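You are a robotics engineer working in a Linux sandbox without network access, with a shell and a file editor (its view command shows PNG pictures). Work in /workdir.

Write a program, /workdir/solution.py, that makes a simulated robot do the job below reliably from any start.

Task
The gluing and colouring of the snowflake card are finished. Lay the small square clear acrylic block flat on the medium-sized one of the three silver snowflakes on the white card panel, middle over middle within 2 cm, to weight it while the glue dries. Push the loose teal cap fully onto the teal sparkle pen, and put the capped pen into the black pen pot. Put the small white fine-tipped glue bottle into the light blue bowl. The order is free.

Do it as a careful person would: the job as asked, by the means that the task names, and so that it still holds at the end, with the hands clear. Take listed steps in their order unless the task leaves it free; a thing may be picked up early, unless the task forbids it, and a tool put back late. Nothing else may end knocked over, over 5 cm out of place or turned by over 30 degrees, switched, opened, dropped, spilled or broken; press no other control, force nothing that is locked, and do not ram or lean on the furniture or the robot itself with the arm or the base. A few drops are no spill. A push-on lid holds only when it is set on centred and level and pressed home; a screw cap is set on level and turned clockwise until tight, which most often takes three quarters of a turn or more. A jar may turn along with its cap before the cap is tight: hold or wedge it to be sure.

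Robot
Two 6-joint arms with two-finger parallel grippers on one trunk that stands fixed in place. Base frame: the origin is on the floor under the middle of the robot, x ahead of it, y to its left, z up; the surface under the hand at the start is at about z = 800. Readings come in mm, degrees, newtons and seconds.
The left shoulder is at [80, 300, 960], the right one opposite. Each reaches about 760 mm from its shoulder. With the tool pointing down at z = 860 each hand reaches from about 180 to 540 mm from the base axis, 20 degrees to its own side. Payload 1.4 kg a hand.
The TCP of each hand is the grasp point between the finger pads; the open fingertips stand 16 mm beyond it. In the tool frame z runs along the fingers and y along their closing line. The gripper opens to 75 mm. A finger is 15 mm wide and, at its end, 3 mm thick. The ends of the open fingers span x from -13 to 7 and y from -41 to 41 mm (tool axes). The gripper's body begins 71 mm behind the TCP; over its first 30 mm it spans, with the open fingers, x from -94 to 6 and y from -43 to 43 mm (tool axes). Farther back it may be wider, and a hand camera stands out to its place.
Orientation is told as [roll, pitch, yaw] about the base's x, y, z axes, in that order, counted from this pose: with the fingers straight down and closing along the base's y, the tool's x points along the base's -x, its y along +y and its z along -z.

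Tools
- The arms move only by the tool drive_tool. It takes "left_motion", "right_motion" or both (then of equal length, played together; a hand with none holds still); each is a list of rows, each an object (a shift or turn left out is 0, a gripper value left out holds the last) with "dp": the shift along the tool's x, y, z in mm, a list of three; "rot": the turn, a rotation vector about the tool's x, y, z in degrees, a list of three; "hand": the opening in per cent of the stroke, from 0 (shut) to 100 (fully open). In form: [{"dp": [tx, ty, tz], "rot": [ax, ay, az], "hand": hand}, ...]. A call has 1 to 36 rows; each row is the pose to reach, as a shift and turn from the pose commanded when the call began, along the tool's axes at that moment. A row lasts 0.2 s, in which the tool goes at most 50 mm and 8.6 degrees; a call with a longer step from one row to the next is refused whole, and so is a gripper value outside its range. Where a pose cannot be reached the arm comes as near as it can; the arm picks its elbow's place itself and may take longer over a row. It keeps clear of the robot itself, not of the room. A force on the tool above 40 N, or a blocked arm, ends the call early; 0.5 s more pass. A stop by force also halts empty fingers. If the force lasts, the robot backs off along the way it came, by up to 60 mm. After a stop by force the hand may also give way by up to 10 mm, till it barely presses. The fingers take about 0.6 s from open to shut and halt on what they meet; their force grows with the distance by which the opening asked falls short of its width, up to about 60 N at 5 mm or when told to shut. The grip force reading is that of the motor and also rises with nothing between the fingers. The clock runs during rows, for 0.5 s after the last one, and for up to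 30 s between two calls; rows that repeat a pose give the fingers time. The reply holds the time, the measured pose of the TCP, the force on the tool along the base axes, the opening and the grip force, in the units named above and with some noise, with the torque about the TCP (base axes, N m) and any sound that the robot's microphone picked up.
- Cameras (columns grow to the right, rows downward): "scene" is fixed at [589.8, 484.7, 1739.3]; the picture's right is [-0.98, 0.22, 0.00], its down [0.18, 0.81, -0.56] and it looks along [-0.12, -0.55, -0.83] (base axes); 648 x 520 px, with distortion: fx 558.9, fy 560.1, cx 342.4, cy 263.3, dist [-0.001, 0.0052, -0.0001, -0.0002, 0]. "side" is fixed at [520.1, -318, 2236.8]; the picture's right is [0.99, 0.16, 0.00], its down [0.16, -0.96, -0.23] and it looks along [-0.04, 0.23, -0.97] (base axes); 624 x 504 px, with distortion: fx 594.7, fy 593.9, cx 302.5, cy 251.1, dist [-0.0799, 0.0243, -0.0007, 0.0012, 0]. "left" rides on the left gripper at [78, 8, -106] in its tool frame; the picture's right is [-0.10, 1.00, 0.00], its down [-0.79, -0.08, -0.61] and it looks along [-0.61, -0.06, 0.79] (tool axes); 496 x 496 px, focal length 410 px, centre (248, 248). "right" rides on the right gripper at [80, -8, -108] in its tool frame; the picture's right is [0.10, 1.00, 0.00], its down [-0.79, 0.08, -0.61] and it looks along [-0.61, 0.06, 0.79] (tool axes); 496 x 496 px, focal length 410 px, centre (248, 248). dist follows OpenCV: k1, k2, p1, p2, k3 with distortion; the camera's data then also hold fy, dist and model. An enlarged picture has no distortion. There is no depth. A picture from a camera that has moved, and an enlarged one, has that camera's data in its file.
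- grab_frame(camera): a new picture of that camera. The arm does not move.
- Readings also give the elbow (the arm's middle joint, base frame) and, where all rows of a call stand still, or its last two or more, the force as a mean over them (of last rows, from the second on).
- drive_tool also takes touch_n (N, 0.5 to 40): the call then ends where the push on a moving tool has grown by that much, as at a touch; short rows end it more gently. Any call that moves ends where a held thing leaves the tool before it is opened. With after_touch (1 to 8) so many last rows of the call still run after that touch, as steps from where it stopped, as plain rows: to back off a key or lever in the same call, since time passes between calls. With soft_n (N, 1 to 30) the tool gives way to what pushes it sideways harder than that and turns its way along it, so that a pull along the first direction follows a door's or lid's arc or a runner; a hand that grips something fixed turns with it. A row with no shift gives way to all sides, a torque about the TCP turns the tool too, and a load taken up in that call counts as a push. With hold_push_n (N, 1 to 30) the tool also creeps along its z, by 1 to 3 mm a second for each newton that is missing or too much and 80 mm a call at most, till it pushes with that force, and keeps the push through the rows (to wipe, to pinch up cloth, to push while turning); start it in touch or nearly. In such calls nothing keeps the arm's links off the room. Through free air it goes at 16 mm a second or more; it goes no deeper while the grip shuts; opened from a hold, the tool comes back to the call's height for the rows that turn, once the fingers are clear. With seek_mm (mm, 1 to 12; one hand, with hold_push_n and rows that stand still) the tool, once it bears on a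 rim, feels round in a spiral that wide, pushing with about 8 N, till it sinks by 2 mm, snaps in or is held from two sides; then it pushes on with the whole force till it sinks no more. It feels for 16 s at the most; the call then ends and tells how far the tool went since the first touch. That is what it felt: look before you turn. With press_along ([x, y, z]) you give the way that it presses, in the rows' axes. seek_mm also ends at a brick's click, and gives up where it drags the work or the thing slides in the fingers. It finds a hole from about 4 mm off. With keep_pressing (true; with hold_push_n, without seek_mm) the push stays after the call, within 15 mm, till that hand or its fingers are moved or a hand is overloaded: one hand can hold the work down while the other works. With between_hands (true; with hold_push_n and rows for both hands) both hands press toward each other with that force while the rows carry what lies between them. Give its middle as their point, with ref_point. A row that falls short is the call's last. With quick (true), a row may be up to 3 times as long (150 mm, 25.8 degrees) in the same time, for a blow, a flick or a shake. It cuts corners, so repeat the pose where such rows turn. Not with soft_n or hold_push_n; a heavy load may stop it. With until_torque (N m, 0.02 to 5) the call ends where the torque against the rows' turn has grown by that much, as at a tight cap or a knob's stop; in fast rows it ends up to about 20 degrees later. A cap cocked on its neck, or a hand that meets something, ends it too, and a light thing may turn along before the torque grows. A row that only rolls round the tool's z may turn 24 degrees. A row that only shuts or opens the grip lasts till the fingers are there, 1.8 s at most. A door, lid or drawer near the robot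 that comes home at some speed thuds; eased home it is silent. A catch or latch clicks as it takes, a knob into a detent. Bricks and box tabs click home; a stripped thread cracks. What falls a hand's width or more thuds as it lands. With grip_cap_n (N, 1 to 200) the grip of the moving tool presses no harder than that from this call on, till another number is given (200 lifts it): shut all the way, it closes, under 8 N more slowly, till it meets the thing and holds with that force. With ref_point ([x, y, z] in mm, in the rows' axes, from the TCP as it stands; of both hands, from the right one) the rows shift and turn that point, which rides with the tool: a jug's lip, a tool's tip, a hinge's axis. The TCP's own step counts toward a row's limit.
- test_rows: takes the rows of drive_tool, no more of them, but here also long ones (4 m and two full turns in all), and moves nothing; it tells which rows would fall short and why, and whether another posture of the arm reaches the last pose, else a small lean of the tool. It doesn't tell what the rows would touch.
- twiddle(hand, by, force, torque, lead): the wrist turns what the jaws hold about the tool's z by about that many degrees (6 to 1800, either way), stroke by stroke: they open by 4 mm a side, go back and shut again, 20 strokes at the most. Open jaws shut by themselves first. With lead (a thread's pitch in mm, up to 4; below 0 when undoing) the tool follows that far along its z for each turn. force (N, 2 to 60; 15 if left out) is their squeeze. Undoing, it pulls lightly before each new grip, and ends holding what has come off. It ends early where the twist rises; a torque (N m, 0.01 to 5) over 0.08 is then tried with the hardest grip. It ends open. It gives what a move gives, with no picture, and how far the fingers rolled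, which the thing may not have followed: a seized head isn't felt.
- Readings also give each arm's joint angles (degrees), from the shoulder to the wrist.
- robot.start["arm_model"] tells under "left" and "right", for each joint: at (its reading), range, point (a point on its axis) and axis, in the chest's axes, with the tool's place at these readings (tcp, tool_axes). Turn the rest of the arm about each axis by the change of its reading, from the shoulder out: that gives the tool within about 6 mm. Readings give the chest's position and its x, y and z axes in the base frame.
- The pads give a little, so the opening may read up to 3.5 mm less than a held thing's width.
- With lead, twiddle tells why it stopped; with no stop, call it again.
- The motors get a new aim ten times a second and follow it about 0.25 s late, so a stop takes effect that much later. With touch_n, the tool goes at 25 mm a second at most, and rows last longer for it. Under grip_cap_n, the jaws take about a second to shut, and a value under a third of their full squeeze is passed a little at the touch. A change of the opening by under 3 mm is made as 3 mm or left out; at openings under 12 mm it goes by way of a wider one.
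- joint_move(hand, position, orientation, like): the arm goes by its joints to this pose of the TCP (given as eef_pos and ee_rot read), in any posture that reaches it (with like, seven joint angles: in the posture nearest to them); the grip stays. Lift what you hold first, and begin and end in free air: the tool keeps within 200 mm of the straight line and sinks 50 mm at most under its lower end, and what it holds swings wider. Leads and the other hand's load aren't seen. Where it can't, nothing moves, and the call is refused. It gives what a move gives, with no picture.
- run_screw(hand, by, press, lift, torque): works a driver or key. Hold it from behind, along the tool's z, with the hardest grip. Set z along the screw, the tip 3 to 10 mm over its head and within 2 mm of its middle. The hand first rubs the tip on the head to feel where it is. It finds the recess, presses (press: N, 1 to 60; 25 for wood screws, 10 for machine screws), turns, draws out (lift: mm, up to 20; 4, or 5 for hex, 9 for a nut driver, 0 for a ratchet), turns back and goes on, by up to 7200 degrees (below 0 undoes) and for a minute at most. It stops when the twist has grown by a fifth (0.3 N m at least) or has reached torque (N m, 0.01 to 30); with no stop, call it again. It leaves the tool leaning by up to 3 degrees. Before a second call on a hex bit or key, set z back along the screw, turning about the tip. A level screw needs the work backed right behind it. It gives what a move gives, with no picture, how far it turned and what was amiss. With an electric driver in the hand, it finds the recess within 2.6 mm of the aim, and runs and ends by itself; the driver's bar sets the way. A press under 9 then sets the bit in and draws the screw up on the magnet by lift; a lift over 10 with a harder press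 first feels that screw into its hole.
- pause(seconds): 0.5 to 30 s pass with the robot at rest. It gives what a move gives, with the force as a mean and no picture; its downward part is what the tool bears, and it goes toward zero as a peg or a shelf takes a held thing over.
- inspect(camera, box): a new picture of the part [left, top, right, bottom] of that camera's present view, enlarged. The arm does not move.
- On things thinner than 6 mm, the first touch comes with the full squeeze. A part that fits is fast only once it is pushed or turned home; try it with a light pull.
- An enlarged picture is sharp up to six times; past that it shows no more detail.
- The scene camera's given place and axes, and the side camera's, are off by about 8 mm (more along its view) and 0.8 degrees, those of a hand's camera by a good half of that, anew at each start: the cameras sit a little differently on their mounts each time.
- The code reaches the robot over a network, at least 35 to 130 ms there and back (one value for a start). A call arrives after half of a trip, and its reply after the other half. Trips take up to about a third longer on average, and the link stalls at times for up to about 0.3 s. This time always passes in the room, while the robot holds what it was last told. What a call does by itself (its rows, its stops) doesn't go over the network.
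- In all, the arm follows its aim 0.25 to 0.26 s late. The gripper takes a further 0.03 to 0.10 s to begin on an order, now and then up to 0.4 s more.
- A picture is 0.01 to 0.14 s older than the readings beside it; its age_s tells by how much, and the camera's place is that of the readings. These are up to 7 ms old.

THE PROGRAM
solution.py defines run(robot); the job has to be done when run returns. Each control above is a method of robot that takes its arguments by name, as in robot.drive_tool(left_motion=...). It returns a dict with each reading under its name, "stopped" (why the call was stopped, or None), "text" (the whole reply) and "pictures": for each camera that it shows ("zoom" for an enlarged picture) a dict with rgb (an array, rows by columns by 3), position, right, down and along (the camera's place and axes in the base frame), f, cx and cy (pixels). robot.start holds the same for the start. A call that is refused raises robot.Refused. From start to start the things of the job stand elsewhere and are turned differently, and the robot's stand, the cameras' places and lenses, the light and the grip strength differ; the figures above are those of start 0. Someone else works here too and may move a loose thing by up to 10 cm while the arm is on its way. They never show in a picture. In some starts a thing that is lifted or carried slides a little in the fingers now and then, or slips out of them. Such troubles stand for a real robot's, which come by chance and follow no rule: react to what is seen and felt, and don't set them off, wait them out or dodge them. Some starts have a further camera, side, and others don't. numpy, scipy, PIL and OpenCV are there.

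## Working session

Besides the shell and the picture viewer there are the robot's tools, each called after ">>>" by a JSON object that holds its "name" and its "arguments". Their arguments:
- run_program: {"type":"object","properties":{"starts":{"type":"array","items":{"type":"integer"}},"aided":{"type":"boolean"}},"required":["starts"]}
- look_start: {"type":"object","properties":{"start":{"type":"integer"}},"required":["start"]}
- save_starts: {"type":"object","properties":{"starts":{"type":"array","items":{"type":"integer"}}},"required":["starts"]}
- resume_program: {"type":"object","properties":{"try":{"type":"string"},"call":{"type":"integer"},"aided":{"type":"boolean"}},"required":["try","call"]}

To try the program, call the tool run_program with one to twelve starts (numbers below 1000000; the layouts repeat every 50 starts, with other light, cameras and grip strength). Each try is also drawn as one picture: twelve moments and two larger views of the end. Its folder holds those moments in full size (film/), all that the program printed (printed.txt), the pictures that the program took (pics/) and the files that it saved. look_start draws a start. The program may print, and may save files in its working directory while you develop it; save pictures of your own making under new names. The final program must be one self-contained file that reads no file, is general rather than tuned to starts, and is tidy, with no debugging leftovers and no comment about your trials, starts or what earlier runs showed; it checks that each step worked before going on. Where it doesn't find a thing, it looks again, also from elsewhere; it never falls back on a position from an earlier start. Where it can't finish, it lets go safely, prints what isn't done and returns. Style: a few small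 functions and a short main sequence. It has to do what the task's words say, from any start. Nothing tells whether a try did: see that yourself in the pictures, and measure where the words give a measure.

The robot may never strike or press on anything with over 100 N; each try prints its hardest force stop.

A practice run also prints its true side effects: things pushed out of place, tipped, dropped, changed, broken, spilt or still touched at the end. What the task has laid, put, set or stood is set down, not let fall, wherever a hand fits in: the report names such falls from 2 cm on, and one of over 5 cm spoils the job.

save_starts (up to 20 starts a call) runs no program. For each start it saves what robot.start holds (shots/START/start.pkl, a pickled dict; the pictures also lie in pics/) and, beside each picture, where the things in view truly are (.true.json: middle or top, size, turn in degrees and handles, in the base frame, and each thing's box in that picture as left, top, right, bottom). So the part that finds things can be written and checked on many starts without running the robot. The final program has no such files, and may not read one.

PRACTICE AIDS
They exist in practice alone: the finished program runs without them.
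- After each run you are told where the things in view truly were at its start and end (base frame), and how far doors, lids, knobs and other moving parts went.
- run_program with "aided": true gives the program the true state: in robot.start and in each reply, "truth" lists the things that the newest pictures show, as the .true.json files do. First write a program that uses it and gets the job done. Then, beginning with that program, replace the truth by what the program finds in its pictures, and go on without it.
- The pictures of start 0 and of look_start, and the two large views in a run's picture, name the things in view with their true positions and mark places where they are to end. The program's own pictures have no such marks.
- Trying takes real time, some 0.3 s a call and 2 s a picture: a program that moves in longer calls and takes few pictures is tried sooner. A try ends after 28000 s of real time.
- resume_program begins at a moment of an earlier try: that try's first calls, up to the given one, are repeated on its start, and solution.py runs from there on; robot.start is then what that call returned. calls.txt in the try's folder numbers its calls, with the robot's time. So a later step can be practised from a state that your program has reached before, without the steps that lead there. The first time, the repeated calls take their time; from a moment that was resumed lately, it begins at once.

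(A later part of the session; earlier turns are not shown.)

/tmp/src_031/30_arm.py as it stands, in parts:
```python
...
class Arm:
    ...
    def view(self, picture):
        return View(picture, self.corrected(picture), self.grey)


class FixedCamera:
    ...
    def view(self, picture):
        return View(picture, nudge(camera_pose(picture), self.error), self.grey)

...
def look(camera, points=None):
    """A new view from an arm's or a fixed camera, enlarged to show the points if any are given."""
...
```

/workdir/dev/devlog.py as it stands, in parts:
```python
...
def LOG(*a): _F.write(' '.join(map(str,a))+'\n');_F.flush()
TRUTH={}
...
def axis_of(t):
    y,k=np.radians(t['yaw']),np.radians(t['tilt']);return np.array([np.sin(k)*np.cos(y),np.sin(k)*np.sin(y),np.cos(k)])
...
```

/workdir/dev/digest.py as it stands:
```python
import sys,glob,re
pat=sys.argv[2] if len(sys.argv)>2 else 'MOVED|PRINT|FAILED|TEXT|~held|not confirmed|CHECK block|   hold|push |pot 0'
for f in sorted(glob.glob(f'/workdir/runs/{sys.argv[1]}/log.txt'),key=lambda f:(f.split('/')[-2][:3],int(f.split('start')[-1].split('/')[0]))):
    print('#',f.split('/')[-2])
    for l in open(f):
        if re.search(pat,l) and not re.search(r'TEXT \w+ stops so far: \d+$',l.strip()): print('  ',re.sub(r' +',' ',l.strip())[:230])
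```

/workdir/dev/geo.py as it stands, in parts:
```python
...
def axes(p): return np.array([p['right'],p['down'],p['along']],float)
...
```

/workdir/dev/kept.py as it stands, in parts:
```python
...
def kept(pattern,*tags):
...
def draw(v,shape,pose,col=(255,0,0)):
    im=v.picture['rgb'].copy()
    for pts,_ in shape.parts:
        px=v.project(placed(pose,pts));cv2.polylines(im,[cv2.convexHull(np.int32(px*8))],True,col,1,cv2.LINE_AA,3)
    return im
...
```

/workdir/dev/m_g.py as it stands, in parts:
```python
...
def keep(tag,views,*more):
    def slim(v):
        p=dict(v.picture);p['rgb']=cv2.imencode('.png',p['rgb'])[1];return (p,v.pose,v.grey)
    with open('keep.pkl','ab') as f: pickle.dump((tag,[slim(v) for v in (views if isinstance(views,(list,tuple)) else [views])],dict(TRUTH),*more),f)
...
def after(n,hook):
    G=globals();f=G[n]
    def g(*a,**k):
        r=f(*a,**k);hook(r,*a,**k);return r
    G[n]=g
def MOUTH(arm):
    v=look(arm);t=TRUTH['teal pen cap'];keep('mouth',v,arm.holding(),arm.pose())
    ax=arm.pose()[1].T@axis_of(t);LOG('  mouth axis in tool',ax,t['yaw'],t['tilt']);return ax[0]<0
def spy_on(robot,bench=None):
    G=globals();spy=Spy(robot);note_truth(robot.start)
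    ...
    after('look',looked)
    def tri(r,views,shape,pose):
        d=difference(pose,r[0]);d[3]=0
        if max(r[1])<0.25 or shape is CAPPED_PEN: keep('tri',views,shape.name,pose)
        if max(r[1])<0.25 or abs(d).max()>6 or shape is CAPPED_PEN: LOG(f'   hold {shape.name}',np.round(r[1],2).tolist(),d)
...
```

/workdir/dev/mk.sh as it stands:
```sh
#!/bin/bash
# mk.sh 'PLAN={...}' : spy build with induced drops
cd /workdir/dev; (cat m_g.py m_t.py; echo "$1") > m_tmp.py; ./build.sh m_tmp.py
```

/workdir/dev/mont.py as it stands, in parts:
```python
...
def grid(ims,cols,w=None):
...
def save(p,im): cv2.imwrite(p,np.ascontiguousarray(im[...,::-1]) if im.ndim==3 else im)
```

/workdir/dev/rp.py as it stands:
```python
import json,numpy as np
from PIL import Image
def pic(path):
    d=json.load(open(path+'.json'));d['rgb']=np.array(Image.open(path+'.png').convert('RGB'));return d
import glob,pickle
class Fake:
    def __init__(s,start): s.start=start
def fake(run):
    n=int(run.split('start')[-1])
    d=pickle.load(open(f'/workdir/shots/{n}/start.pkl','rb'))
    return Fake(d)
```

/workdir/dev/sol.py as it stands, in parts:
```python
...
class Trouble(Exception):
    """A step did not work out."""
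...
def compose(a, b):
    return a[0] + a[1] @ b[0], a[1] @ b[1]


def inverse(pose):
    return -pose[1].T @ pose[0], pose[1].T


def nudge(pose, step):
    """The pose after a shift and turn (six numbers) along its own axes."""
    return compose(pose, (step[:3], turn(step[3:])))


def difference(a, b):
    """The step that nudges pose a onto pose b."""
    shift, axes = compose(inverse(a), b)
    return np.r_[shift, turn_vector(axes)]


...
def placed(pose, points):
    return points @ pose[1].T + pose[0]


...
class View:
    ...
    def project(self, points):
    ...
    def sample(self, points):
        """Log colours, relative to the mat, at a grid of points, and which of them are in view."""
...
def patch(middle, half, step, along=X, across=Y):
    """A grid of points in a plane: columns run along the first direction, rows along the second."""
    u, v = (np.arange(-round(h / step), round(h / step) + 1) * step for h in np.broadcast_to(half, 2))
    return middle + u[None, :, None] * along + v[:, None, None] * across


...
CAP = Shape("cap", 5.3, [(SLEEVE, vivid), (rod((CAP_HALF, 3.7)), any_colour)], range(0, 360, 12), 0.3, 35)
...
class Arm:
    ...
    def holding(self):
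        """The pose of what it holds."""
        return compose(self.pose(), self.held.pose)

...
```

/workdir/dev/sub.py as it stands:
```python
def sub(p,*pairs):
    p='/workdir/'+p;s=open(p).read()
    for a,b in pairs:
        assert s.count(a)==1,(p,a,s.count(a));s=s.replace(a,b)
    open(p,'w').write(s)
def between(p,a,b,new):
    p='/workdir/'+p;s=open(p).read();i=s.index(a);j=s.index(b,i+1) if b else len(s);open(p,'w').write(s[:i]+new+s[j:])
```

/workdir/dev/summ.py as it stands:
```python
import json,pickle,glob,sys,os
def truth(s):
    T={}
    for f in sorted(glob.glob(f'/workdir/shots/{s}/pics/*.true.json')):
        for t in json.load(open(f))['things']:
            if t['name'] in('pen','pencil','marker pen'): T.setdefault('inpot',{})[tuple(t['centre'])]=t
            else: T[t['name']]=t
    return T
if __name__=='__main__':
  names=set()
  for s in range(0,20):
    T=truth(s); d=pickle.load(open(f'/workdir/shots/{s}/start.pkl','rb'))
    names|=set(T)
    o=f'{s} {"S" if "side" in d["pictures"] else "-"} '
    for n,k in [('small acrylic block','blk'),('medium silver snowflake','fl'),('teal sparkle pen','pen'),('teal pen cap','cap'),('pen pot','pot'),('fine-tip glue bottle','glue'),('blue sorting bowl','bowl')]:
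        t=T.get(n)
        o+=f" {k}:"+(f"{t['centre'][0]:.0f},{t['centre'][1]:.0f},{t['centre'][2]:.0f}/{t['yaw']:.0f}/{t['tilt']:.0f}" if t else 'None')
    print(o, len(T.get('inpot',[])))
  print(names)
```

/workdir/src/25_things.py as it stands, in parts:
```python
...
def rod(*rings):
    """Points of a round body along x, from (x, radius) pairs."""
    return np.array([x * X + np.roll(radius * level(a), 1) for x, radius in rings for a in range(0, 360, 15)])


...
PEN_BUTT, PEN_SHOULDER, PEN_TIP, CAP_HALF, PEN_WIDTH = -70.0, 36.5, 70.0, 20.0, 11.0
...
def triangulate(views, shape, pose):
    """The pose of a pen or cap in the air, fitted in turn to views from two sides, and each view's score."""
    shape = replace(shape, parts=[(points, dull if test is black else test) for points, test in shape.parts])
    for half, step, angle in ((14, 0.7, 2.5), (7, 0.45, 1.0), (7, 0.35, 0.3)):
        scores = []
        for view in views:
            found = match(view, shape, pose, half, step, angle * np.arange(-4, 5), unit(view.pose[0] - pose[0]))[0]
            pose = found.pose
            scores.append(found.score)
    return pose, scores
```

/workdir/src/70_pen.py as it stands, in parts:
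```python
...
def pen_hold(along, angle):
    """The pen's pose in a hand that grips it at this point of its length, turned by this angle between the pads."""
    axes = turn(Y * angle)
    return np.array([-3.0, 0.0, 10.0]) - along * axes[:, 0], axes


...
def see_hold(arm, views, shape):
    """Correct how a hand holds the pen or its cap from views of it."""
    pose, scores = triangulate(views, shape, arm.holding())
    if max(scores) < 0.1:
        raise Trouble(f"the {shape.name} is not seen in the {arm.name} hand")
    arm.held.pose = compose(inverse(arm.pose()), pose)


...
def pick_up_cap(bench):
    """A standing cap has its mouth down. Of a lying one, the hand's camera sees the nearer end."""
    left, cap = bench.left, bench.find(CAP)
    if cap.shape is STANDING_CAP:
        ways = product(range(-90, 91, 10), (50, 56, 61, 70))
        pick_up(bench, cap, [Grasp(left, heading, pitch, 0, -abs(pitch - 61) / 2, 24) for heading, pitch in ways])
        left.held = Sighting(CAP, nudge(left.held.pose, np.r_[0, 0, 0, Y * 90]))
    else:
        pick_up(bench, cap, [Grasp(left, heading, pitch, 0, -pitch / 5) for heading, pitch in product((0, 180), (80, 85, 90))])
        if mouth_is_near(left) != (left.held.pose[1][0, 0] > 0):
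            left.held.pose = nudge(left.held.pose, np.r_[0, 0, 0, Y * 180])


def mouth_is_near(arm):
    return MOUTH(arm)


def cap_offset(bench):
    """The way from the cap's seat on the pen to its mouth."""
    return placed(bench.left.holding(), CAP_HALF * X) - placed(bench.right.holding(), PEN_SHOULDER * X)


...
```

```bash
cd /workdir; python3 dev/digest.py '032_*' 'MOVED|PRINT|CRASH|TEXT|mouth|lift|== |push|grip|~held' | grep -v "joint 4 at its end" | cut -c1-170
```

```text
# 032_start22
   == get_ready 136s [-14. -25. 102. 69. 82. -11.] [-13. -25. 102. 69. 83. -11.]
   grip left 10.5 26.3 [395.1 230.4 818.2] [0.2, 0.4, 1.6]
   170s lift pen@[395.3 199.5 805.5]/90:0.61 left h180 p80 a-30 -> left cpu0.3
   grip right 10.5 59.7 [ 375.7 -31.9 1026.1] [0.1, -0.4, -0.4]
   == pass_pen 206s [-15. -26. 102. 69. 81. -10.] [15. 10. 62. 72. 98. 15.]
   grip left 12.6 32.0 [457.1 235.1 840.4] [0.5, -0.7, 1.7]
   223s lift cap@[460.8 230. 820. ]/0:0.46 left h-60 p61 a0 -> left cpu0.1
   PRINT induced drop CAP [460.7 230.1 862.3]
   grip left 0.0 46.3 [458.8 234.9 886.1] [1.3, 0.2, -0.6]
   234s PRINT Setback: the left hand has lost the cap.
   grip left 12.2 32.7 [457.7 234.9 838.6] [-1.4, 0.3, 1.3]
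   264s lift cap@[462.3 230.5 820. ]/0:0.45 left h-60 p61 a0 -> left cpu0.2
   push 15.0 ['stopped', 'text', 'time', 'chest position', 'chest axes', 'truth', 'pictures', 'arm_model', 'heard']
   == cap_pen 323s [ 3. 30. 84. 68. 23. 55.] [-15. -26. 103. 68. 80. -10.]
   == put_pen_in_pot 360s [-14. -26. 102. 68. 81. -11.] [-15. -27. 103. 68. 80. -10.]
   360s PRINT Done.
# 032_start23
   == get_ready 140s [-14. -25. 102. 69. 81. -12.] [-14. -24. 101. 69. 81. -12.]
   grip left 10.6 27.5 [442.5 180. 816.4] [-2.0, 0.6, 1.2]
   173s lift pen@[445.2 149. 805.5]/90:0.61 left h180 p80 a-30 -> left cpu0.3
   grip right 10.6 51.9 [ 387.8 -29.9 1025.2] [-2.2, -1.6, 1.0]
   == pass_pen 209s [-15. -26. 102. 68. 79. -16.] [14. 8. 63. 70. 98. 15.]
   grip left 12.5 34.2 [506.4 184.1 839.5] [-3.0, 0.9, -0.2]
   227s lift cap@[509.7 180.5 820. ]/0:0.58 left h-50 p61 a0 -> left cpu0.2
   PRINT induced drop CAP [508.4 179.9 862.3]
   grip left 0.0 0.0 [506.4 183.4 884.3] [2.9, -0.4, -0.8]
   239s PRINT Setback: the left hand has lost the cap.
   grip left 12.5 33.9 [503.9 183.7 840. ] [-0.5, 1.5, 1.7]
   266s lift cap@[509.2 180. 820. ]/0:0.57 left h-50 p61 a0 -> left cpu0.2
   push 15.0 ['stopped', 'text', 'time', 'chest position', 'chest axes', 'truth', 'pictures', 'arm_model', 'heard']
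   == cap_pen 321s [ 3. 32. 81. 67. 23. 50.] [-18. -28. 103. 67. 79. -11.]
   == put_pen_in_pot 357s [-14. -26. 102. 68. 80. -15.] [-18. -28. 102. 67. 79. -11.]
   357s PRINT Done.
# 032_start24
   == get_ready 126s [-12. -25. 102. 68. 84. -11.] [-12. -25. 102. 68. 83. -10.]
   grip left 10.6 27.6 [493.6 130.9 816.9] [-2.8, 1.3, 0.9]
   162s lift pen@[496.6 99. 805.5]/90:0.64 left h180 p80 a-30 -> left cpu0.3
   grip right 10.6 54.7 [478.3 8.7 978. ] [1.0, 0.6, -0.2]
   == pass_pen 201s [-15. -24. 102. 69. 78. -12.] [14. 12. 60. 74. 96. 9.]
   grip left 12.5 31.6 [556.8 133.9 840.4] [1.7, -0.4, 1.6]
   218s lift cap@[561.6 130.5 820. ]/0:0.65 left h-30 p61 a0 -> left cpu0.3
   PRINT induced drop CAP [ 482.3 52.6 1046.1]
   TEXT left heard: thud, thud
   grip left 0.0 0.0 [ 486.4 72.6 1047.9] [-6.0, -1.0, -1.5]
   230s PRINT Setback: the left hand has lost the cap.
   grip left 10.2 32.5 [641.4 -22.2 820.4] [1.0, 1.5, 0.8]
   262s lift cap@[655. -27.1 809.3]/169:0.69 left h160 p42 a-10.0 -> left cpu0.3
   == set_down 286s [-16. -25. 102. 69. 78. -12.] [14. 12. 60. 74. 96. 9.]
   286s PRINT Setback: the cap had to be moved first.
   grip left 10.2 31.2 [452. 69.5 817.1] [-5.9, 2.9, 0.9]
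   308s lift cap@[455.5 69.7 805.3]/-49:0.68 left h0 p80 a0 -> left cpu0.2
   mouth axis in tool [ 0. -1. 0.] -143.0 91
   ~held teal pen cap left off in tool by [ 2.7 0.2 -8.4] right 344.1
   ~held teal pen cap left off in tool by [-3. -1. -0.6] right 355.9
   ~held teal pen cap left off in tool by [ 3.2 -2. -10.9] right 378.9
   ~held teal pen cap left off in tool by [ 8.2 -2.1 -24.5] right 388.8
   ~held teal pen cap left off in tool by [ 11.4 0.9 -31.5] right 392.0
   ~held teal pen cap left off in tool by [ 15. 0.5 -40. ] right 402.8
   436s PRINT Setback: the nib does not go into the cap.
   ~held teal sparkle pen right off in tool by [ 8.6 -6.2 3.9] right 471.8
   ~held teal pen cap left off in tool by [ 21.7 0.7 -54.9] right 471.8
   ~held teal sparkle pen right off in tool by [ 11.3 -0.9 -14.8] right 473.3
   ~held teal pen cap left off in tool by [ 34.5 -2.9 -65.2] right 473.3
   ~held teal pen cap left off in tool by [ 42.2 -2.6 -82.6] right 483.8
   ~held teal sparkle pen right off in tool by [ 1.6 0.2 -4.6] right 485.6
   ~held teal pen cap left off in tool by [ 46.3 -2.6 -89.8] right 487.2
   ~held teal pen cap left off in tool by [ 52. -2.3 -97.1] right 490.4
   ~held teal pen cap left off in tool by [ 63.8 -1.4 -117.8] right 501.0
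   ~held teal pen cap left off in tool by [ 71.8 -3.3 -134.8] right 503.0
   ~held teal pen cap left off in tool by [ 78.6 -3.7 -148.2] right 512.4
   ~held teal sparkle pen right off in tool by [-3.9 3.5 11.2] right 514.1
   ~held teal pen cap left off in tool by [ 86.5 -3.3 -161.2] right 514.1
   ~held teal sparkle pen right off in tool by [-3.3 3.1 19.7] right 516.1
   ~held teal pen cap left off in tool by [ 96.6 -2.6 -180.5] right 516.1
   520s PRINT Setback: the pen is not seen in the right hand.
   ~held teal pen cap left off in tool by [ 99. -1.2 -190.6] right 557.9
   ~held teal sparkle pen right off in tool by [ 1.4 2.9 10. ] right 559.9
   ~held teal pen cap left off in tool by [ 98.3 11.1 -182.3] right 559.9
   ~held teal sparkle pen right off in tool by [ 7.8 3.2 -14.7] right 571.8
   ~held teal pen cap left off in tool by [ 85.4 10.2 -163.7] right 571.8
   576s PRINT Setback: the pen is not seen in the right hand.
   TEXT left heard: thud
   == set_down 610s [-15. -23. 101. 69. 78. -12.] [14. 12. 59. 75. 96. 9.]
   grip left 10.6 27.9 [ 451. 50.4 1037.6] [0.9, 0.1, 0.5]
   == pass_pen 650s [12. 12. 61. 73. 94. 11.] [-13. -25. 103. 69. 81. -14.]
   == set_down 670s [-16. -24. 101. 69. 78. -12.] [-13. -25. 102. 69. 81. -14.]
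   grip left 10.2 29.6 [439.4 33.9 817.5] [-1.7, 0.9, 1.6]
   697s lift pen@[433.6 33.4 805.5]/10:0.71 left h0 p70 a10 -> left cpu0.3
   grip right 10.2 55.2 [ 436.8 -68.9 1026.9] [-0.6, 1.0, 2.5]
   == pass_pen 734s [-16. -25. 102. 69. 78. -12.] [14. 12. 59. 75. 96. 9.]
   ~held teal sparkle pen right off in tool by [ 1.4 3.5 -4.9] scene 734.0
   grip left 10.2 31.0 [444.3 121.5 816.6] [2.2, -1.4, 0.0]
   755s lift cap@[446.7 119.6 805.3]/-91:0.62 left h0 p85 a0 -> left cpu0.3
   ~held teal pen cap left off in tool by [-0.1 -2.7 -0.4] left 754.8
   mouth axis in tool [ 0. -1. 0.] 180.0 90
   ~held teal pen cap left off in tool by [ 3.4 -1.9 -15. ] right 797.9
   ~held teal pen cap left off in tool by [-3. -2.2 -1.1] right 801.2
   ~held teal pen cap left off in tool by [ 4.2 -1.6 -16.3] right 833.4
   ~held teal pen cap left off in tool by [-0.8 -1.4 -2.2] right 837.6
   push 10.0 ['stopped', 'text', 'time', 'chest position', 'chest axes', 'truth', 'pictures', 'arm_model', 'heard']
   == cap_pen 878s [-16. -24. 102. 69. 78. -12.] [ 22. 34. 124. -73. 57. 75.]
   grip left 11.5 32.2 [ 479.9 -13. 1033.2] [-4.0, -0.5, 0.0]
   == pass_pen 917s [12. 13. 59. 75. 94. 11.] [-14. -26. 103. 69. 80. -14.]
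   == put_pen_in_pot 945s [-15. -25. 102. 69. 78. -12.] [-14. -26. 103. 69. 80. -14.]
   945s PRINT Done.
# 032_start25
   == get_ready 185s [-13. -25. 102. 68. 82. -11.] [-13. -25. 102. 69. 83. -11.]
   grip left 10.5 27.0 [492.8 179.2 817.6] [-5.3, 0.8, 1.4]
   219s lift pen@[497.3 150.5 805.5]/90:0.48 left h180 p80 a-30 -> left cpu0.3
   PRINT induced drop PEN [493. 147.7 839.5]
   grip left 0.0 44.5 [494.3 179.3 856.5] [2.2, -1.3, -0.5]
   227s PRINT Setback: the left hand has lost the pen.
   grip left 10.5 29.1 [492.3 156.7 817.2] [1.8, -1.1, 2.1]
   262s lift pen@[495.3 148. 805.5]/90:0.49 left h0 p100 a10 -> left cpu0.4
   grip right 10.5 57.8 [ 442.4 -26.6 1024.8] [-2.8, -2.4, 0.5]
   == pass_pen 294s [-12. -21. 101. 71. 81. -17.] [14. 15. 57. 77. 97. 11.]
   grip left 12.6 33.8 [556.5 183.1 840.1] [2.2, -0.4, 1.5]
   312s lift cap@[562.8 181. 820. ]/0:0.48 left h-50 p61 a0 -> left cpu0.2
   push 15.0 ['stopped', 'text', 'time', 'chest position', 'chest axes', 'truth', 'pictures', 'arm_model', 'heard']
   == cap_pen 368s [ 2. 47. 58. 69. 19. 46.] [-14. -23. 102. 70. 80. -12.]
   == put_pen_in_pot 412s [-11. -21. 101. 70. 82. -16.] [-14. -23. 102. 70. 81. -12.]
   412s PRINT Done.
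# 032_start26
   == get_ready 149s [-13. -24. 102. 69. 83. -10.] [-13. -25. 102. 68. 83. -10.]
   grip left 10.5 28.0 [494.2 129.8 816.3] [-0.3, -0.1, 1.3]
   183s lift pen@[496.9 99.5 805.5]/90:0.64 left h180 p80 a-30 -> left cpu0.3
   grip right 10.5 54.8 [481.5 11.2 978.6] [-2.9, -1.7, 2.3]
   == pass_pen 218s [-14. -24. 102. 69. 81. -9.] [15. 12. 59. 75. 98. 8.]
   grip left 12.4 32.6 [557.5 132. 840.4] [-0.1, 0.1, 1.3]
   236s lift cap@[561.9 130.5 820. ]/0:0.63 left h-40 p61 a0 -> left cpu0.2
   push 10.0 ['stopped', 'text', 'time', 'chest position', 'chest axes', 'truth', 'pictures', 'arm_model', 'heard']
   == cap_pen 293s [ 7. 52. 49. 78. 24. 64.] [-13. -25. 102. 69. 82. -15.]
   PRINT induced drop CAPPED_PEN [ 469.7 -3.3 1021.6]
   TEXT left heard: thud, thud
   grip left 0.0 0.1 [ 490.9 72.2 1024.6] [3.8, 1.4, 1.0]
   302s PRINT Setback: the left hand has lost the pen.
   grip right 10.3 29.6 [504.3 -77.7 817.5] [-5.8, -1.5, 1.5]
   334s lift pen@[520.3 -43.3 805.5]/67:0.60 right h0 p60 a-36.625 -> right cpu0.3
   == set_down 358s [-14. -24. 102. 69. 81. -10.] [-12. -25. 103. 69. 83. -14.]
   358s PRINT Setback: the pen had to be moved first.
   grip left 10.5 27.2 [444.2 103.1 816.8] [-2.5, 1.5, 0.6]
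   388s lift pen@[446.9 80. 805.5]/90:0.70 left h180 p80 a-20 -> left cpu0.5
   grip right 10.5 54.9 [478.4 9.9 979. ] [1.3, 0.6, 1.0]
   == pass_pen 428s [-14. -24. 102. 70. 81. -9.] [14. 13. 59. 75. 98. 8.]
   grip left 11.9 32.1 [ 463.7 70.8 1031.3] [3.5, 0.3, 0.0]
   == pass_pen 468s [13. 14. 58. 76. 97. 13.] [-13. -25. 102. 69. 82. -14.]
   == put_pen_in_pot 496s [-14. -24. 102. 69. 81. -10.] [-13. -25. 102. 69. 82. -14.]
   496s PRINT Done.
# 032_start27
   == get_ready 116s [-14. -26. 103. 68. 82. -11.] [-13. -25. 102. 69. 83. -10.]
   grip right 23.6 14.5 [ 516.3 -120.6 817.2] [-3.2, -1.0, 0.7]
   151s lift glue bottle@[ 524.6 -119.5 812. ]/-0:0.45 right h0 p65 a0 -> right cpu0.3
   PRINT induced drop BOTTLE [ 521. -119.2 851.1]
   grip right 0.0 0.0 [ 517.6 -119.7 860.1] [4.1, 1.4, -0.2]
   159s PRINT Setback: the right hand has lost the glue bottle.
   grip right 23.6 13.8 [ 516.6 -119.2 819.3] [-1.1, 0.1, -0.5]
   190s lift glue bottle@[ 524.1 -119.5 812. ]/-0:0.45 right h0 p65 a0 -> right cpu0.3
   == put_glue_in_bowl 202s [-14. -26. 103. 68. 82. -11.] [ 2. 8. 123. 12. 90. 3.]
   206s PRINT Done.
```

```bash
cd /workdir; grep -n -A40 "mouth axis" runs/032_start24/log.txt | head -70 | cut -c1-220; cd dev; cat mont.py; cat > k27.py <<'E'
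from kept import *
ims=[]
for run,tag,vs,T,hold,pose in kept('032*','mouth'):
    v=vs[0];px=v.project(hold[0]).astype(int);im=v.picture['rgb']
    ims.append(cv2.resize(im[px[1]-70:px[1]+70,px[0]-70:px[0]+70],None,fx=3,fy=3,interpolation=cv2.INTER_CUBIC))
    im=draw(v,CAP,hold);ims.append(cv2.resize(im[px[1]-70:px[1]+70,px[0]-70:px[0]+70],None,fx=3,fy=3,interpolation=cv2.INTER_CUBIC))
    print(run,T['teal pen cap'],compose(inverse(pose),hold))
cv2.imwrite('/workdir/v/mouth.png',np.hstack(ims)[...,::-1])
E
timeout 100 python3 k27.py
```

```text
51:  mouth axis in tool [ 0. -1.  0.] -143.0 91
52-   ~held teal pen cap left off in tool by [ 2.7  0.2 -8.4] right 344.1
53-  TEXT right right hand out of reach, approached as far as the arm can: row 3 (row 3: joint 4 at its end (1 is at the shoulder); short by 9.0 mm and 2.0 degrees)
54-   ~held teal pen cap left off in tool by [-3.  -1.  -0.6] right 355.9
55-   hold cap [0.11, 0.61] [ 0.8  0.8  1.2  0.  -7.7  2.8]
56-   hold cap [0.04, 0.46] [ 4.8  1.3 -6.   0.   5.   0.1]
57-   ~held teal pen cap left off in tool by [  3.2  -2.  -10.9] right 378.9
58-  TEXT right right hand out of reach, approached as far as the arm can: row 2 (row 2: joint 4 at its end (1 is at the shoulder); short by 10.0 mm and 3.0 degrees)
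59-   hold cap [0.16, 0.43] [ 7.2  4.6 -7.4  0.   3.3  2.8]
60-   ~held teal pen cap left off in tool by [  8.2  -2.1 -24.5] right 388.8
61-  TEXT right right hand out of reach, approached as far as the arm can: row 1 (row 1: joint 4 at its end (1 is at the shoulder); short by 4.0 mm and 1.0 degrees)
62-   ~held teal pen cap left off in tool by [ 11.4   0.9 -31.5] right 392.0
63-   hold cap [0.12, 0.19] [ 3.3  0.7 -2.7  0.  -0.4 -2.1]
64-  TEXT right right hand out of reach, approached as far as the arm can: row 4 (row 4: joint 4 at its end (1 is at the shoulder); short by 8.0 mm and 1.0 degrees)
65-  TEXT right right hand out of reach, approached as far as the arm can: row 1 (row 1: joint 4 at its end (1 is at the shoulder); short by 6.0 mm and 1.0 degrees)
66-   hold cap [0.18, 0.2] [ 0.6 -1.1 -0.8  0.   0.4 -1.3]
67-  TEXT right right hand out of reach, approached as far as the arm can: row 4 (row 4: joint 4 at its end (1 is at the shoulder); short by 8.0 mm and 1.0 degrees)
68-  TEXT right right hand out of reach, approached as far as the arm can: row 1 (row 1: joint 4 at its end (1 is at the shoulder); short by 5.0 mm and 1.0 degrees)
69-   ~held teal pen cap left off in tool by [ 15.    0.5 -40. ] right 402.8
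70-  TEXT right right hand out of reach, approached as far as the arm can: row 1 (row 1: joint 4 at its end (1 is at the shoulder); short by 10.0 mm and 3.0 degrees)
71-   hold cap [0.06, 0.23] [ 1.2  0.3 -0.6  0.  -0.8 -0. ]
72-  TEXT right right hand out of reach, approached as far as the arm can: row 8 (row 8: joint 4 at its end (1 is at the shoulder); short by 6.0 mm and 1.0 degrees)
73-  TEXT right right hand out of reach, approached as far as the arm can: row 1 (row 1: joint 4 at its end (1 is at the shoulder); short by 7.0 mm and 1.0 degrees)
74-  TEXT right right hand out of reach, approached as far as the arm can: row 10 (row 10: joint 4 at its end (1 is at the shoulder); short by 7.0 mm and 1.0 degrees)
75-436s PRINT Setback: the nib does not go into the cap.
76-   ~held teal sparkle pen right off in tool by [ 8.6 -6.2  3.9] right 471.8
77-   ~held teal pen cap left off in tool by [ 21.7   0.7 -54.9] right 471.8
78-   hold cap [0.01, 0.42] [15.1  6.7 -3.2  0.   1.6  5.6]
79-   hold pen [0.49, 0.22] [16.8 -5.2 -6.   0.   2.1  2.3]
80-   ~held teal sparkle pen right off in tool by [ 11.3  -0.9 -14.8] right 473.3
81-   ~held teal pen cap left off in tool by [ 34.5  -2.9 -65.2] right 473.3
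82-   hold cap [0.05, 0.43] [ 14.3   9.6 -10.1   0.    3.7   3.7]
83-  TEXT right right hand out of reach, approached as far as the arm can: row 3 (row 3: joint 4 at its end (1 is at the shoulder); short by 7.0 mm and 2.0 degrees)
84-   ~held teal pen cap left off in tool by [ 42.2  -2.6 -82.6] right 483.8
85-   hold pen [0.48, 0.36] [-5.2 11.6 -3.5  0.  -0.  -1.6]
86-   ~held teal sparkle pen right off in tool by [ 1.6  0.2 -4.6] right 485.6
87-   ~held teal pen cap left off in tool by [ 46.3  -2.6 -89.8] right 487.2
88-   ~held teal pen cap left off in tool by [ 52.   -2.3 -97.1] right 490.4
89-   hold cap [0.0, 0.38] [ 17.3   9.  -13.2   0.   -4.4  -2.3]
90-   ~held teal pen cap left off in tool by [  63.8   -1.4 -117.8] right 501.0
91-   hold cap [0.02, 0.44] [ 11.5   8.4 -12.3   0.    4.8   1.5]
--
145:  mouth axis in tool [ 0. -1.  0.] 180.0 90
146-   hold cap [0.06, 0.42] [  7.5  -1.7 -14.    0.    0.5   1.7]
147-   ~held teal pen cap left off in tool by [  3.4  -1.9 -15. ] right 797.9
148-   hold cap [0.09, 0.55] [-7.2  0.8 13.4  0.  -0.6 -1.8]
149-   ~held teal pen cap left off in tool by [-3.  -2.2 -1.1] right 801.2
150-   hold cap [0.08, 0.38] [  5.9  -1.  -12.7   0.    5.    0.5]
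151-   ~held teal pen cap left off in tool by [  4.2  -1.6 -16.3] right 833.4
152-   hold cap [0.11, 0.55] [-7.4 -1.8 13.5  0.  -3.2 -2. ]
153-   ~held teal pen cap left off in tool by [-0.8 -1.4 -2.2] right 837.6
154-  creep 185 61/1.8 58/4.1 56/0.6 52/5.5 49/3.2 46/1.1 43/1.1 38/0.1 33/1.1 29/1.3 25/1.0 21/0.7 8/14.6 69/5.1 69/4.2 67/1.7 64/1.5 60/4.0 59/1.2 54/2.9 58/14.3 55/11.5 53/5.9 52/4.3 51/1.8 47/3.7 45/6.5 42/1.1 38/1.9
155-  push 10.0 ['stopped', 'text', 'time', 'chest position', 'chest axes', 'truth', 'pictures', 'arm_model', 'heard']
156-   hold cap [0.02, 0.43] [ 10.1   0.1 -12.7   0.    3.2  -2. ]
157-== cap_pen 878s [-16. -24. 102.  69.  78. -12.] [ 22.  34. 124. -73.  57.  75.]
158-   hold pen [0.28, 0.31] [-4.3  2.1  0.5  0.  -0.   1.2]
159-  grip left 11.5 32.2 [ 479.9  -13.  1033.2] [-4.0, -0.5, 0.0]
160-== pass_pen 917s [12. 13. 59. 75. 94. 11.] [-14. -26. 103.  69.  80. -14.]
161-917s inspect scene pen pot@[434.5 318.5 898. ]/0:0.54 -> pen pot@[434.5 318.5 898. ]/0:0.55 cpu0.1
162-  teal scene 12
163-  teal side 12
164-   hold pen [0.41, 0.45] [ 3.6 -1.4  3.   0.   0.   0.2]
165-922s inspect scene pen pot@[434.5 318.5 898. ]/0:0.55 -> pen pot@[434.5 318.5 898. ]/0:0.54 cpu0.1
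166-  pot 5 est butt [  7.7   4.5 128.3] true butt [  7.8   4.  128.6] mid [  9.   4. 198.]
167-  pot 13 est butt [ 8.2  2.3 14.4] true butt [ 8.2  2.  14.6] mid [ 7.  2. 84.]
168-945s inspect scene pen pot@[434.5 318.5 898. ]/0:0.55 -> pen pot@[434.5 318.5 898. ]/0:0.47 cpu0.1
169-  teal scene 475
170-== put_pen_in_pot 945s [-15. -25. 102.  69.  78. -12.] [-14. -26. 103.  69.  80. -14.]
171-945s PRINT Done.
import pickle,sys,numpy as np,cv2
def load(s): return pickle.load(open(f'/workdir/shots/{s}/start.pkl','rb'))
def grid(ims,cols,w=None):
    H=max(i.shape[0] for i in ims);W=max(i.shape[1] for i in ims)
    rows=(len(ims)+cols-1)//cols
    G=np.zeros((H*rows,W*cols,3),np.uint8)
    for k,i in enumerate(ims):
        if i.ndim==2: i=np.dstack([i]*3)
        G[k//cols*H:k//cols*H+i.shape[0],k%cols*W:k%cols*W+i.shape[1]]=i
    if w: G=cv2.resize(G,(w,int(G.shape[0]*w/G.shape[1])),interpolation=cv2.INTER_AREA)
    return G
def save(p,im): cv2.imwrite(p,np.ascontiguousarray(im[...,::-1]) if im.ndim==3 else im)
032_start24 {'name': 'teal pen cap', 'centre': [449.0, 70.0, 841.0], 'size': [11.0, 11.0, 40.0], 'yaw': -143.0, 'tilt': 91, 'foot_top_z': [835.0, 847.0]} (array([ 1.1,  0. , 11.8]), array([[-1. , -0. , -0.2],
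       [-0. ,  1. , -0. ],
       [ 0.2, -0. , -1. ]]))
032_start24 {'name': 'teal pen cap', 'centre': [443.0, 121.0, 846.0], 'size': [11.0, 11.0, 40.0], 'yaw': 180.0, 'tilt': 90, 'foot_top_z': [840.0, 851.0]} (array([-0.4,  0. , 11.4]), array([[-1. , -0. , -0.1],
       [ 0. ,  1. , -0. ],
       [ 0.1, -0. , -1. ]]))
```

View /workdir/v/mouth.png

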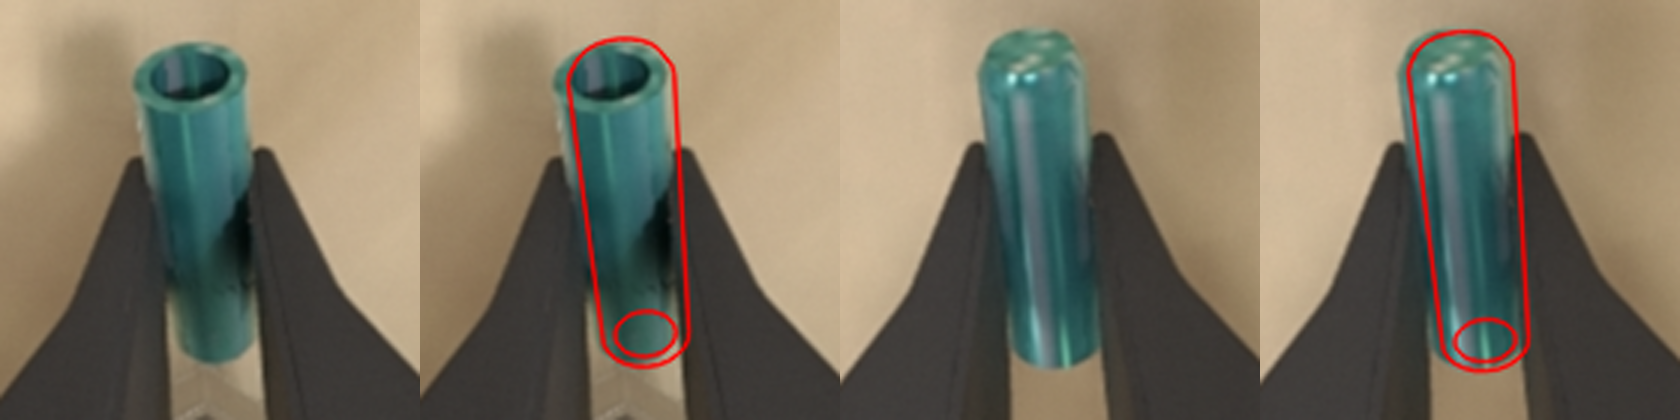

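```bash
cd /workdir; grep -h "   hold" runs/03[01]_*/log.txt runs/032_start2[2356]/log.txt | cut -c1-100 | awk '{print}' | head -90; grep -h creep runs/03[012]_*/log.txt | cut -c1-260
```

```text
   hold cap [0.35, 0.59] [ 0.7 -0.4  6.3  0.   3.9  1. ]
   hold pen [0.45, 0.52] [ 2.5 -0.4  3.3  0.   1.8 -0.8]
   hold pen [0.43, 0.51] [ 0.3 -0.9  4.3  0.   2.  -0.9]
   hold pen [0.46, 0.55] [ 1.4 -4.5  0.7  0.   1.8 -1. ]
   hold pen [0.45, 0.56] [ 2.5 -0.6  5.9  0.   0.3  1.8]
   hold pen [0.34, 0.65] [ 0.9  1.7  5.8  0.  -0.1 -2.7]
   hold pen [0.39, 0.5] [ 3.2  1.   4.   0.  -2.5 -1.9]
   hold pen [0.43, 0.48] [ 3.5  0.2  4.6  0.   1.3 -1. ]
   hold pen [0.46, 0.53] [ 1.8 -0.2  4.5  0.  -0.1 -1.6]
   hold pen [0.44, 0.56] [ 1.4 -0.4  4.7  0.   0.2  0.8]
   hold pen [0.46, 0.55] [ 2.5  0.6  4.4  0.   0.3 -1.9]
   hold pen [0.45, 0.34] [-0.3 -3.   1.1  0.   0.9 -0.2]
   hold pen [0.52, 0.45] [-0.4  1.1  0.1  0.   1.7 -1. ]
   hold pen [0.43, 0.25] [ 0.9  2.7 -0.2  0.  -0.3 -0.3]
   hold pen [0.31, 0.41] [-1.9  2.7 -1.   0.  -0.   1. ]
   hold pen [0.45, 0.43] [ 1.1 -2.4  2.6  0.  -0.   0.2]
  creep 17 69/0.3 65/3.2 64/2.8 62/0.5 57/0.9 53/4.3 51/1.2 47/1.5 42/0.6 38/1.7 34/1.2 28/3.9 26/1.5 22/1.3 18/1.6 12/1.7 8/0.2 ang [0.8 1. ]
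  creep 17 69/2.3 67/3.7 65/0.5 62/1.8 57/1.3 51/3.4 49/1.6 45/1.1 41/1.9 36/1.0 32/0.8 27/0.3 23/2.3 19/0.6 13/1.9 8/1.7 5/0.6 ang [ 1.3 -0.4]
  creep 18 67/5.7 67/2.2 63/3.5 62/2.4 58/1.4 55/3.1 52/4.3 51/2.5 47/1.0 43/0.3 38/0.5 35/0.4 30/0.9 25/1.3 20/1.3 17/1.2 11/1.3 5/0.9 ang [-1.2  2.2]
  creep 18 69/3.8 69/4.7 66/3.6 64/2.4 61/1.6 56/1.3 51/4.1 49/1.3 44/0.3 41/0.2 37/0.4 32/2.0 28/0.4 23/2.0 17/2.7 13/2.0 11/1.6 6/0.9 ang [-0.6  3.1]
  creep 18 69/4.1 68/1.5 67/2.2 62/2.6 59/1.8 56/0.6 51/1.0 46/3.8 44/1.4 40/0.5 36/3.0 33/1.3 28/1.4 24/0.7 18/2.9 15/1.4 11/1.6 6/0.8 ang [-0.8 -4.9]
  creep 27 68/1.9 66/3.6 63/2.2 60/0.4 55/1.6 49/9.5 47/1.7 43/1.2 39/0.8 35/4.1 69/3.0 68/3.3 67/1.7 63/2.3 59/0.1 55/1.5 50/0.5 45/1.0 42/0.6 38/1.4 32/0.8 28/1.3 24/0.8 17/2.3 13/1.7 10/1.5 5/0.7 ang [-0.6  1. ]
  creep 19 69/2.0 67/2.9 65/3.3 64/2.5 61/3.2 58/1.4 53/3.2 51/4.0 49/3.6 47/1.6 43/1.5 37/2.4 35/0.3 29/0.1 25/0.6 21/0.4 14/2.3 11/0.3 7/0.9 ang [ 0.  -0.2]
  creep 19 71/3.4 68/2.8 67/4.5 65/4.4 64/0.7 60/3.2 57/0.5 52/5.9 49/1.4 44/1.4 40/0.7 36/2.2 33/0.9 28/1.3 23/1.9 16/1.9 11/1.2 11/1.6 6/1.2 ang [ 1.3 -3. ]
  creep 18 69/5.9 68/1.7 65/4.0 63/2.5 60/1.2 55/1.2 51/4.2 49/1.5 45/0.9 41/0.9 36/0.6 32/1.7 28/2.1 24/1.3 20/1.1 15/1.0 11/0.6 6/0.1 ang [1.1 1.3]
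  creep 19 69/8.2 67/3.1 66/5.6 64/2.1 62/2.5 58/3.1 55/1.7 50/4.7 47/2.7 45/2.7 41/1.6 37/2.1 33/1.3 29/1.0 23/2.3 20/0.7 15/1.7 9/1.4 7/0.5 ang [0.7 3.3]
  creep 18 70/3.5 68/4.1 67/4.3 65/2.1 62/3.4 59/0.7 55/0.6 49/0.8 44/1.2 40/0.5 34/0.7 31/0.6 26/0.8 22/0.8 17/0.4 13/0.9 8/1.6 4/0.9 ang [0.9 1.8]
  creep 185 61/1.8 58/4.1 56/0.6 52/5.5 49/3.2 46/1.1 43/1.1 38/0.1 33/1.1 29/1.3 25/1.0 21/0.7 8/14.6 69/5.1 69/4.2 67/1.7 64/1.5 60/4.0 59/1.2 54/2.9 58/14.3 55/11.5 53/5.9 52/4.3 51/1.8 47/3.7 45/6.5 42/1.1 38/1.9 33/1.3 29/2.6 26/0.9 21/0.5 14/2.7 12/1.4 1
  creep 17 69/1.1 68/2.9 65/0.7 61/1.3 56/1.0 52/3.8 50/1.7 46/0.2 42/1.1 37/0.4 34/0.7 28/0.9 24/0.6 18/2.2 15/1.9 11/1.6 8/1.3 ang [0.5 3.1]
  creep 18 69/5.3 68/1.4 67/4.2 65/1.2 61/1.3 56/0.9 51/3.8 48/1.7 45/1.5 40/1.0 37/0.9 33/0.9 29/1.5 24/2.0 21/0.4 16/2.9 12/2.1 11/2.0 ang [ 2.  -1.1]
```

```bash
cd /workdir/dev; python3 - <<'E'
from sub import *
sub('src/25_things.py',("""            pose = found.pose
            scores.append""","""            pose = found.pose if found.score > 0.2 else pose
            scores.append"""),
('''"""The pose of a pen or cap in the air, fitted in turn to views from two sides, and each view's score."""''','''"""The pose of a pen or cap in the air, fitted in turn to the views that show it well, and their scores."""'''))
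sub('src/70_pen.py',("""    if max(scores) < 0.1:
        raise Trouble(f"the {shape.name} is not seen in the {arm.name} hand")
    arm.held.pose = compose(inverse(arm.pose()), pose)
""","""    held = compose(inverse(arm.pose()), pose)
    if max(scores) < 0.1 or np.linalg.norm(placed(inverse(held), PADS)[1:]) > 15:
        raise Trouble(f"the {shape.name} is not seen in the {arm.name} hand")
    arm.held.pose = held
"""),("    return np.array([-3.0, 0.0, 10.0]) - along * axes[:, 0], axes","    return PADS - along * axes[:, 0], axes"))
sub('src/30_arm.py',("TRUNK = ","PADS = np.array([-3.0, 0.0, 10.0])  # where the fingers pinch a thin thing\nTRUNK = "))
between('src/70_pen.py',"        if mouth_is_near(left) !=","def cap_offset",'''        left.held.pose = cap_either_way(look(left), left.pose(), left.held.pose)


def cap_either_way(view, hand, held):
    """The cap's pose in the hand, with its mouth to the camera only if that end shows a dark hole."""
    near, far = sorted((held, nudge(held, np.r_[0, 0, 0, Y * 180])), key=lambda pose: -pose[1][0, 0])
    cap = triangulate([view], CAP, compose(hand, far))[0]
    rings = rod((-CAP_HALF, 3.0), (-CAP_HALF, 4.5)).reshape(2, -1, 3)
    hole, rim = view.sample(placed(cap, rings))[0].mean(axis=2)
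    return near if np.median(rim - hole) > 0.25 else far


''')
E
./build.sh m_g.py; cat > k28.py <<'E'
from kept import *
ims=[]
for run,tag,vs,T,hold,pose in kept('03*','mouth'):
    v=vs[0];held=compose(inverse(pose),hold)
    near, far = sorted((held, nudge(held, np.r_[0, 0, 0, Y * 180])), key=lambda pose: -pose[1][0, 0])
    cap,sc = triangulate([v], CAP, compose(pose, far))
    rings = rod((-CAP_HALF, 3.0), (-CAP_HALF, 4.5)).reshape(2, -1, 3)
    hole, rim = v.sample(placed(cap, rings))[0].mean(axis=2)
    print(run,np.round(sc,2).tolist(),round(float(np.median(rim-hole)),2),round(float(np.mean(rim-hole)),2),difference(compose(pose,far),cap))
    px=v.project(placed(cap,-12*X)).astype(int);im=cv2.resize(v.picture['rgb'][px[1]-40:px[1]+40,px[0]-40:px[0]+40],None,fx=4,fy=4,interpolation=cv2.INTER_CUBIC)
    for p in v.project(placed(cap,rings)).reshape(-1,2): cv2.circle(im,tuple(np.int32((p-px+40)*4)),1,(255,0,0),-1)
    ims.append(im)
save('/workdir/v/mouth.png',grid(ims,5))
E
timeout 100 python3 k28.py
```

```text
UNDEFINED tweak in run
032_start24 [0.51] 0.34 0.12 [ 0. -1.  0.  0.  0.  0.]
032_start24 [0.56] 0.05 0.07 [ 0.  -1.   0.   0.6 -0.  -0.7]
```

View /workdir/v/mouth.png

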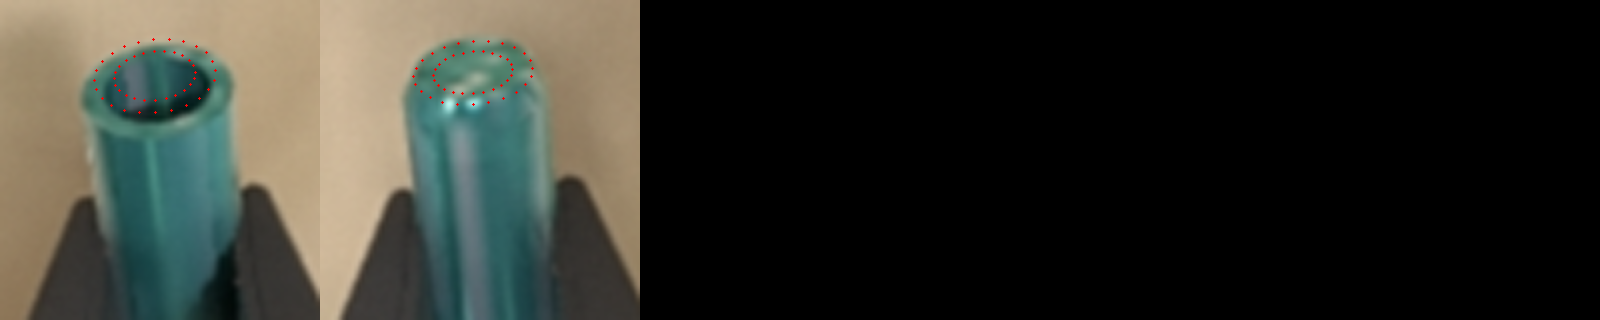

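```bash
cd /workdir/dev; python3 - <<'E'
from sub import *
sub('src/70_pen.py',("""    rings = rod((-CAP_HALF, 3.0), (-CAP_HALF, 4.5)).reshape(2, -1, 3)
    hole, rim = view.sample(placed(cap, rings))[0].mean(axis=2)
    return near if np.median(rim - hole) > 0.25 else far
""","""    ends = patch(-CAP_HALF * X, 2, 0.25, Y, Z).reshape(-1, 1, 3)
    hole, rim = (view.sample(placed(cap, ends + rod((0, radius))))[0].mean(axis=2) for radius in (3.0, 4.5))
    return near if np.percentile(rim - hole, 30, axis=1).max() > 0.25 else far
"""))
sub('dev/m_g.py',("""def MOUTH(arm):
    v=look(arm);t=TRUTH['teal pen cap'];keep('mouth',v,arm.holding(),arm.pose())
    ax=arm.pose()[1].T@axis_of(t);LOG('  mouth axis in tool',ax,t['yaw'],t['tilt']);return ax[0]<0
""",""),("    def tri(r,","""    def mouth(r,v,hand,held):
        keep('mouth',v,compose(hand,held),hand);LOG('  mouth near',r[1][0,0]>0)
    after('cap_either_way',mouth)
    def tri(r,"""))
sub('dev/k28.py',("""    hole, rim = v.sample(placed(cap, rings))[0].mean(axis=2)
""","""    ends = patch(-CAP_HALF * X, 2, 0.25, Y, Z).reshape(-1, 1, 3)
    hole, rim = (v.sample(placed(cap, ends + rod((0, radius))))[0].mean(axis=2) for radius in (3.0, 4.5))
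"""),("round(float(np.median(rim-hole)),2),round(float(np.mean(rim-hole)),2)","[round(float(np.percentile(rim-hole,p,axis=1).max()),2) for p in (15,30,50)]"))
E
./mk.sh "PLAN={28:('c','CAP','left',2),29:('c','CAP','left',2),30:('c','CAP','left',2),31:('c','PEN','right',2),32:('p','BOTTLE','right',4),33:('l','BLOCK','left',3)}"; timeout 100 python3 k28.py
```

```text
032_start24 [0.51] [0.27, 0.44, 0.78] [ 0. -1.  0.  0.  0.  0.]
032_start24 [0.56] [0.03, 0.12, 0.18] [ 0.  -1.   0.   0.6 -0.  -0.7]
```

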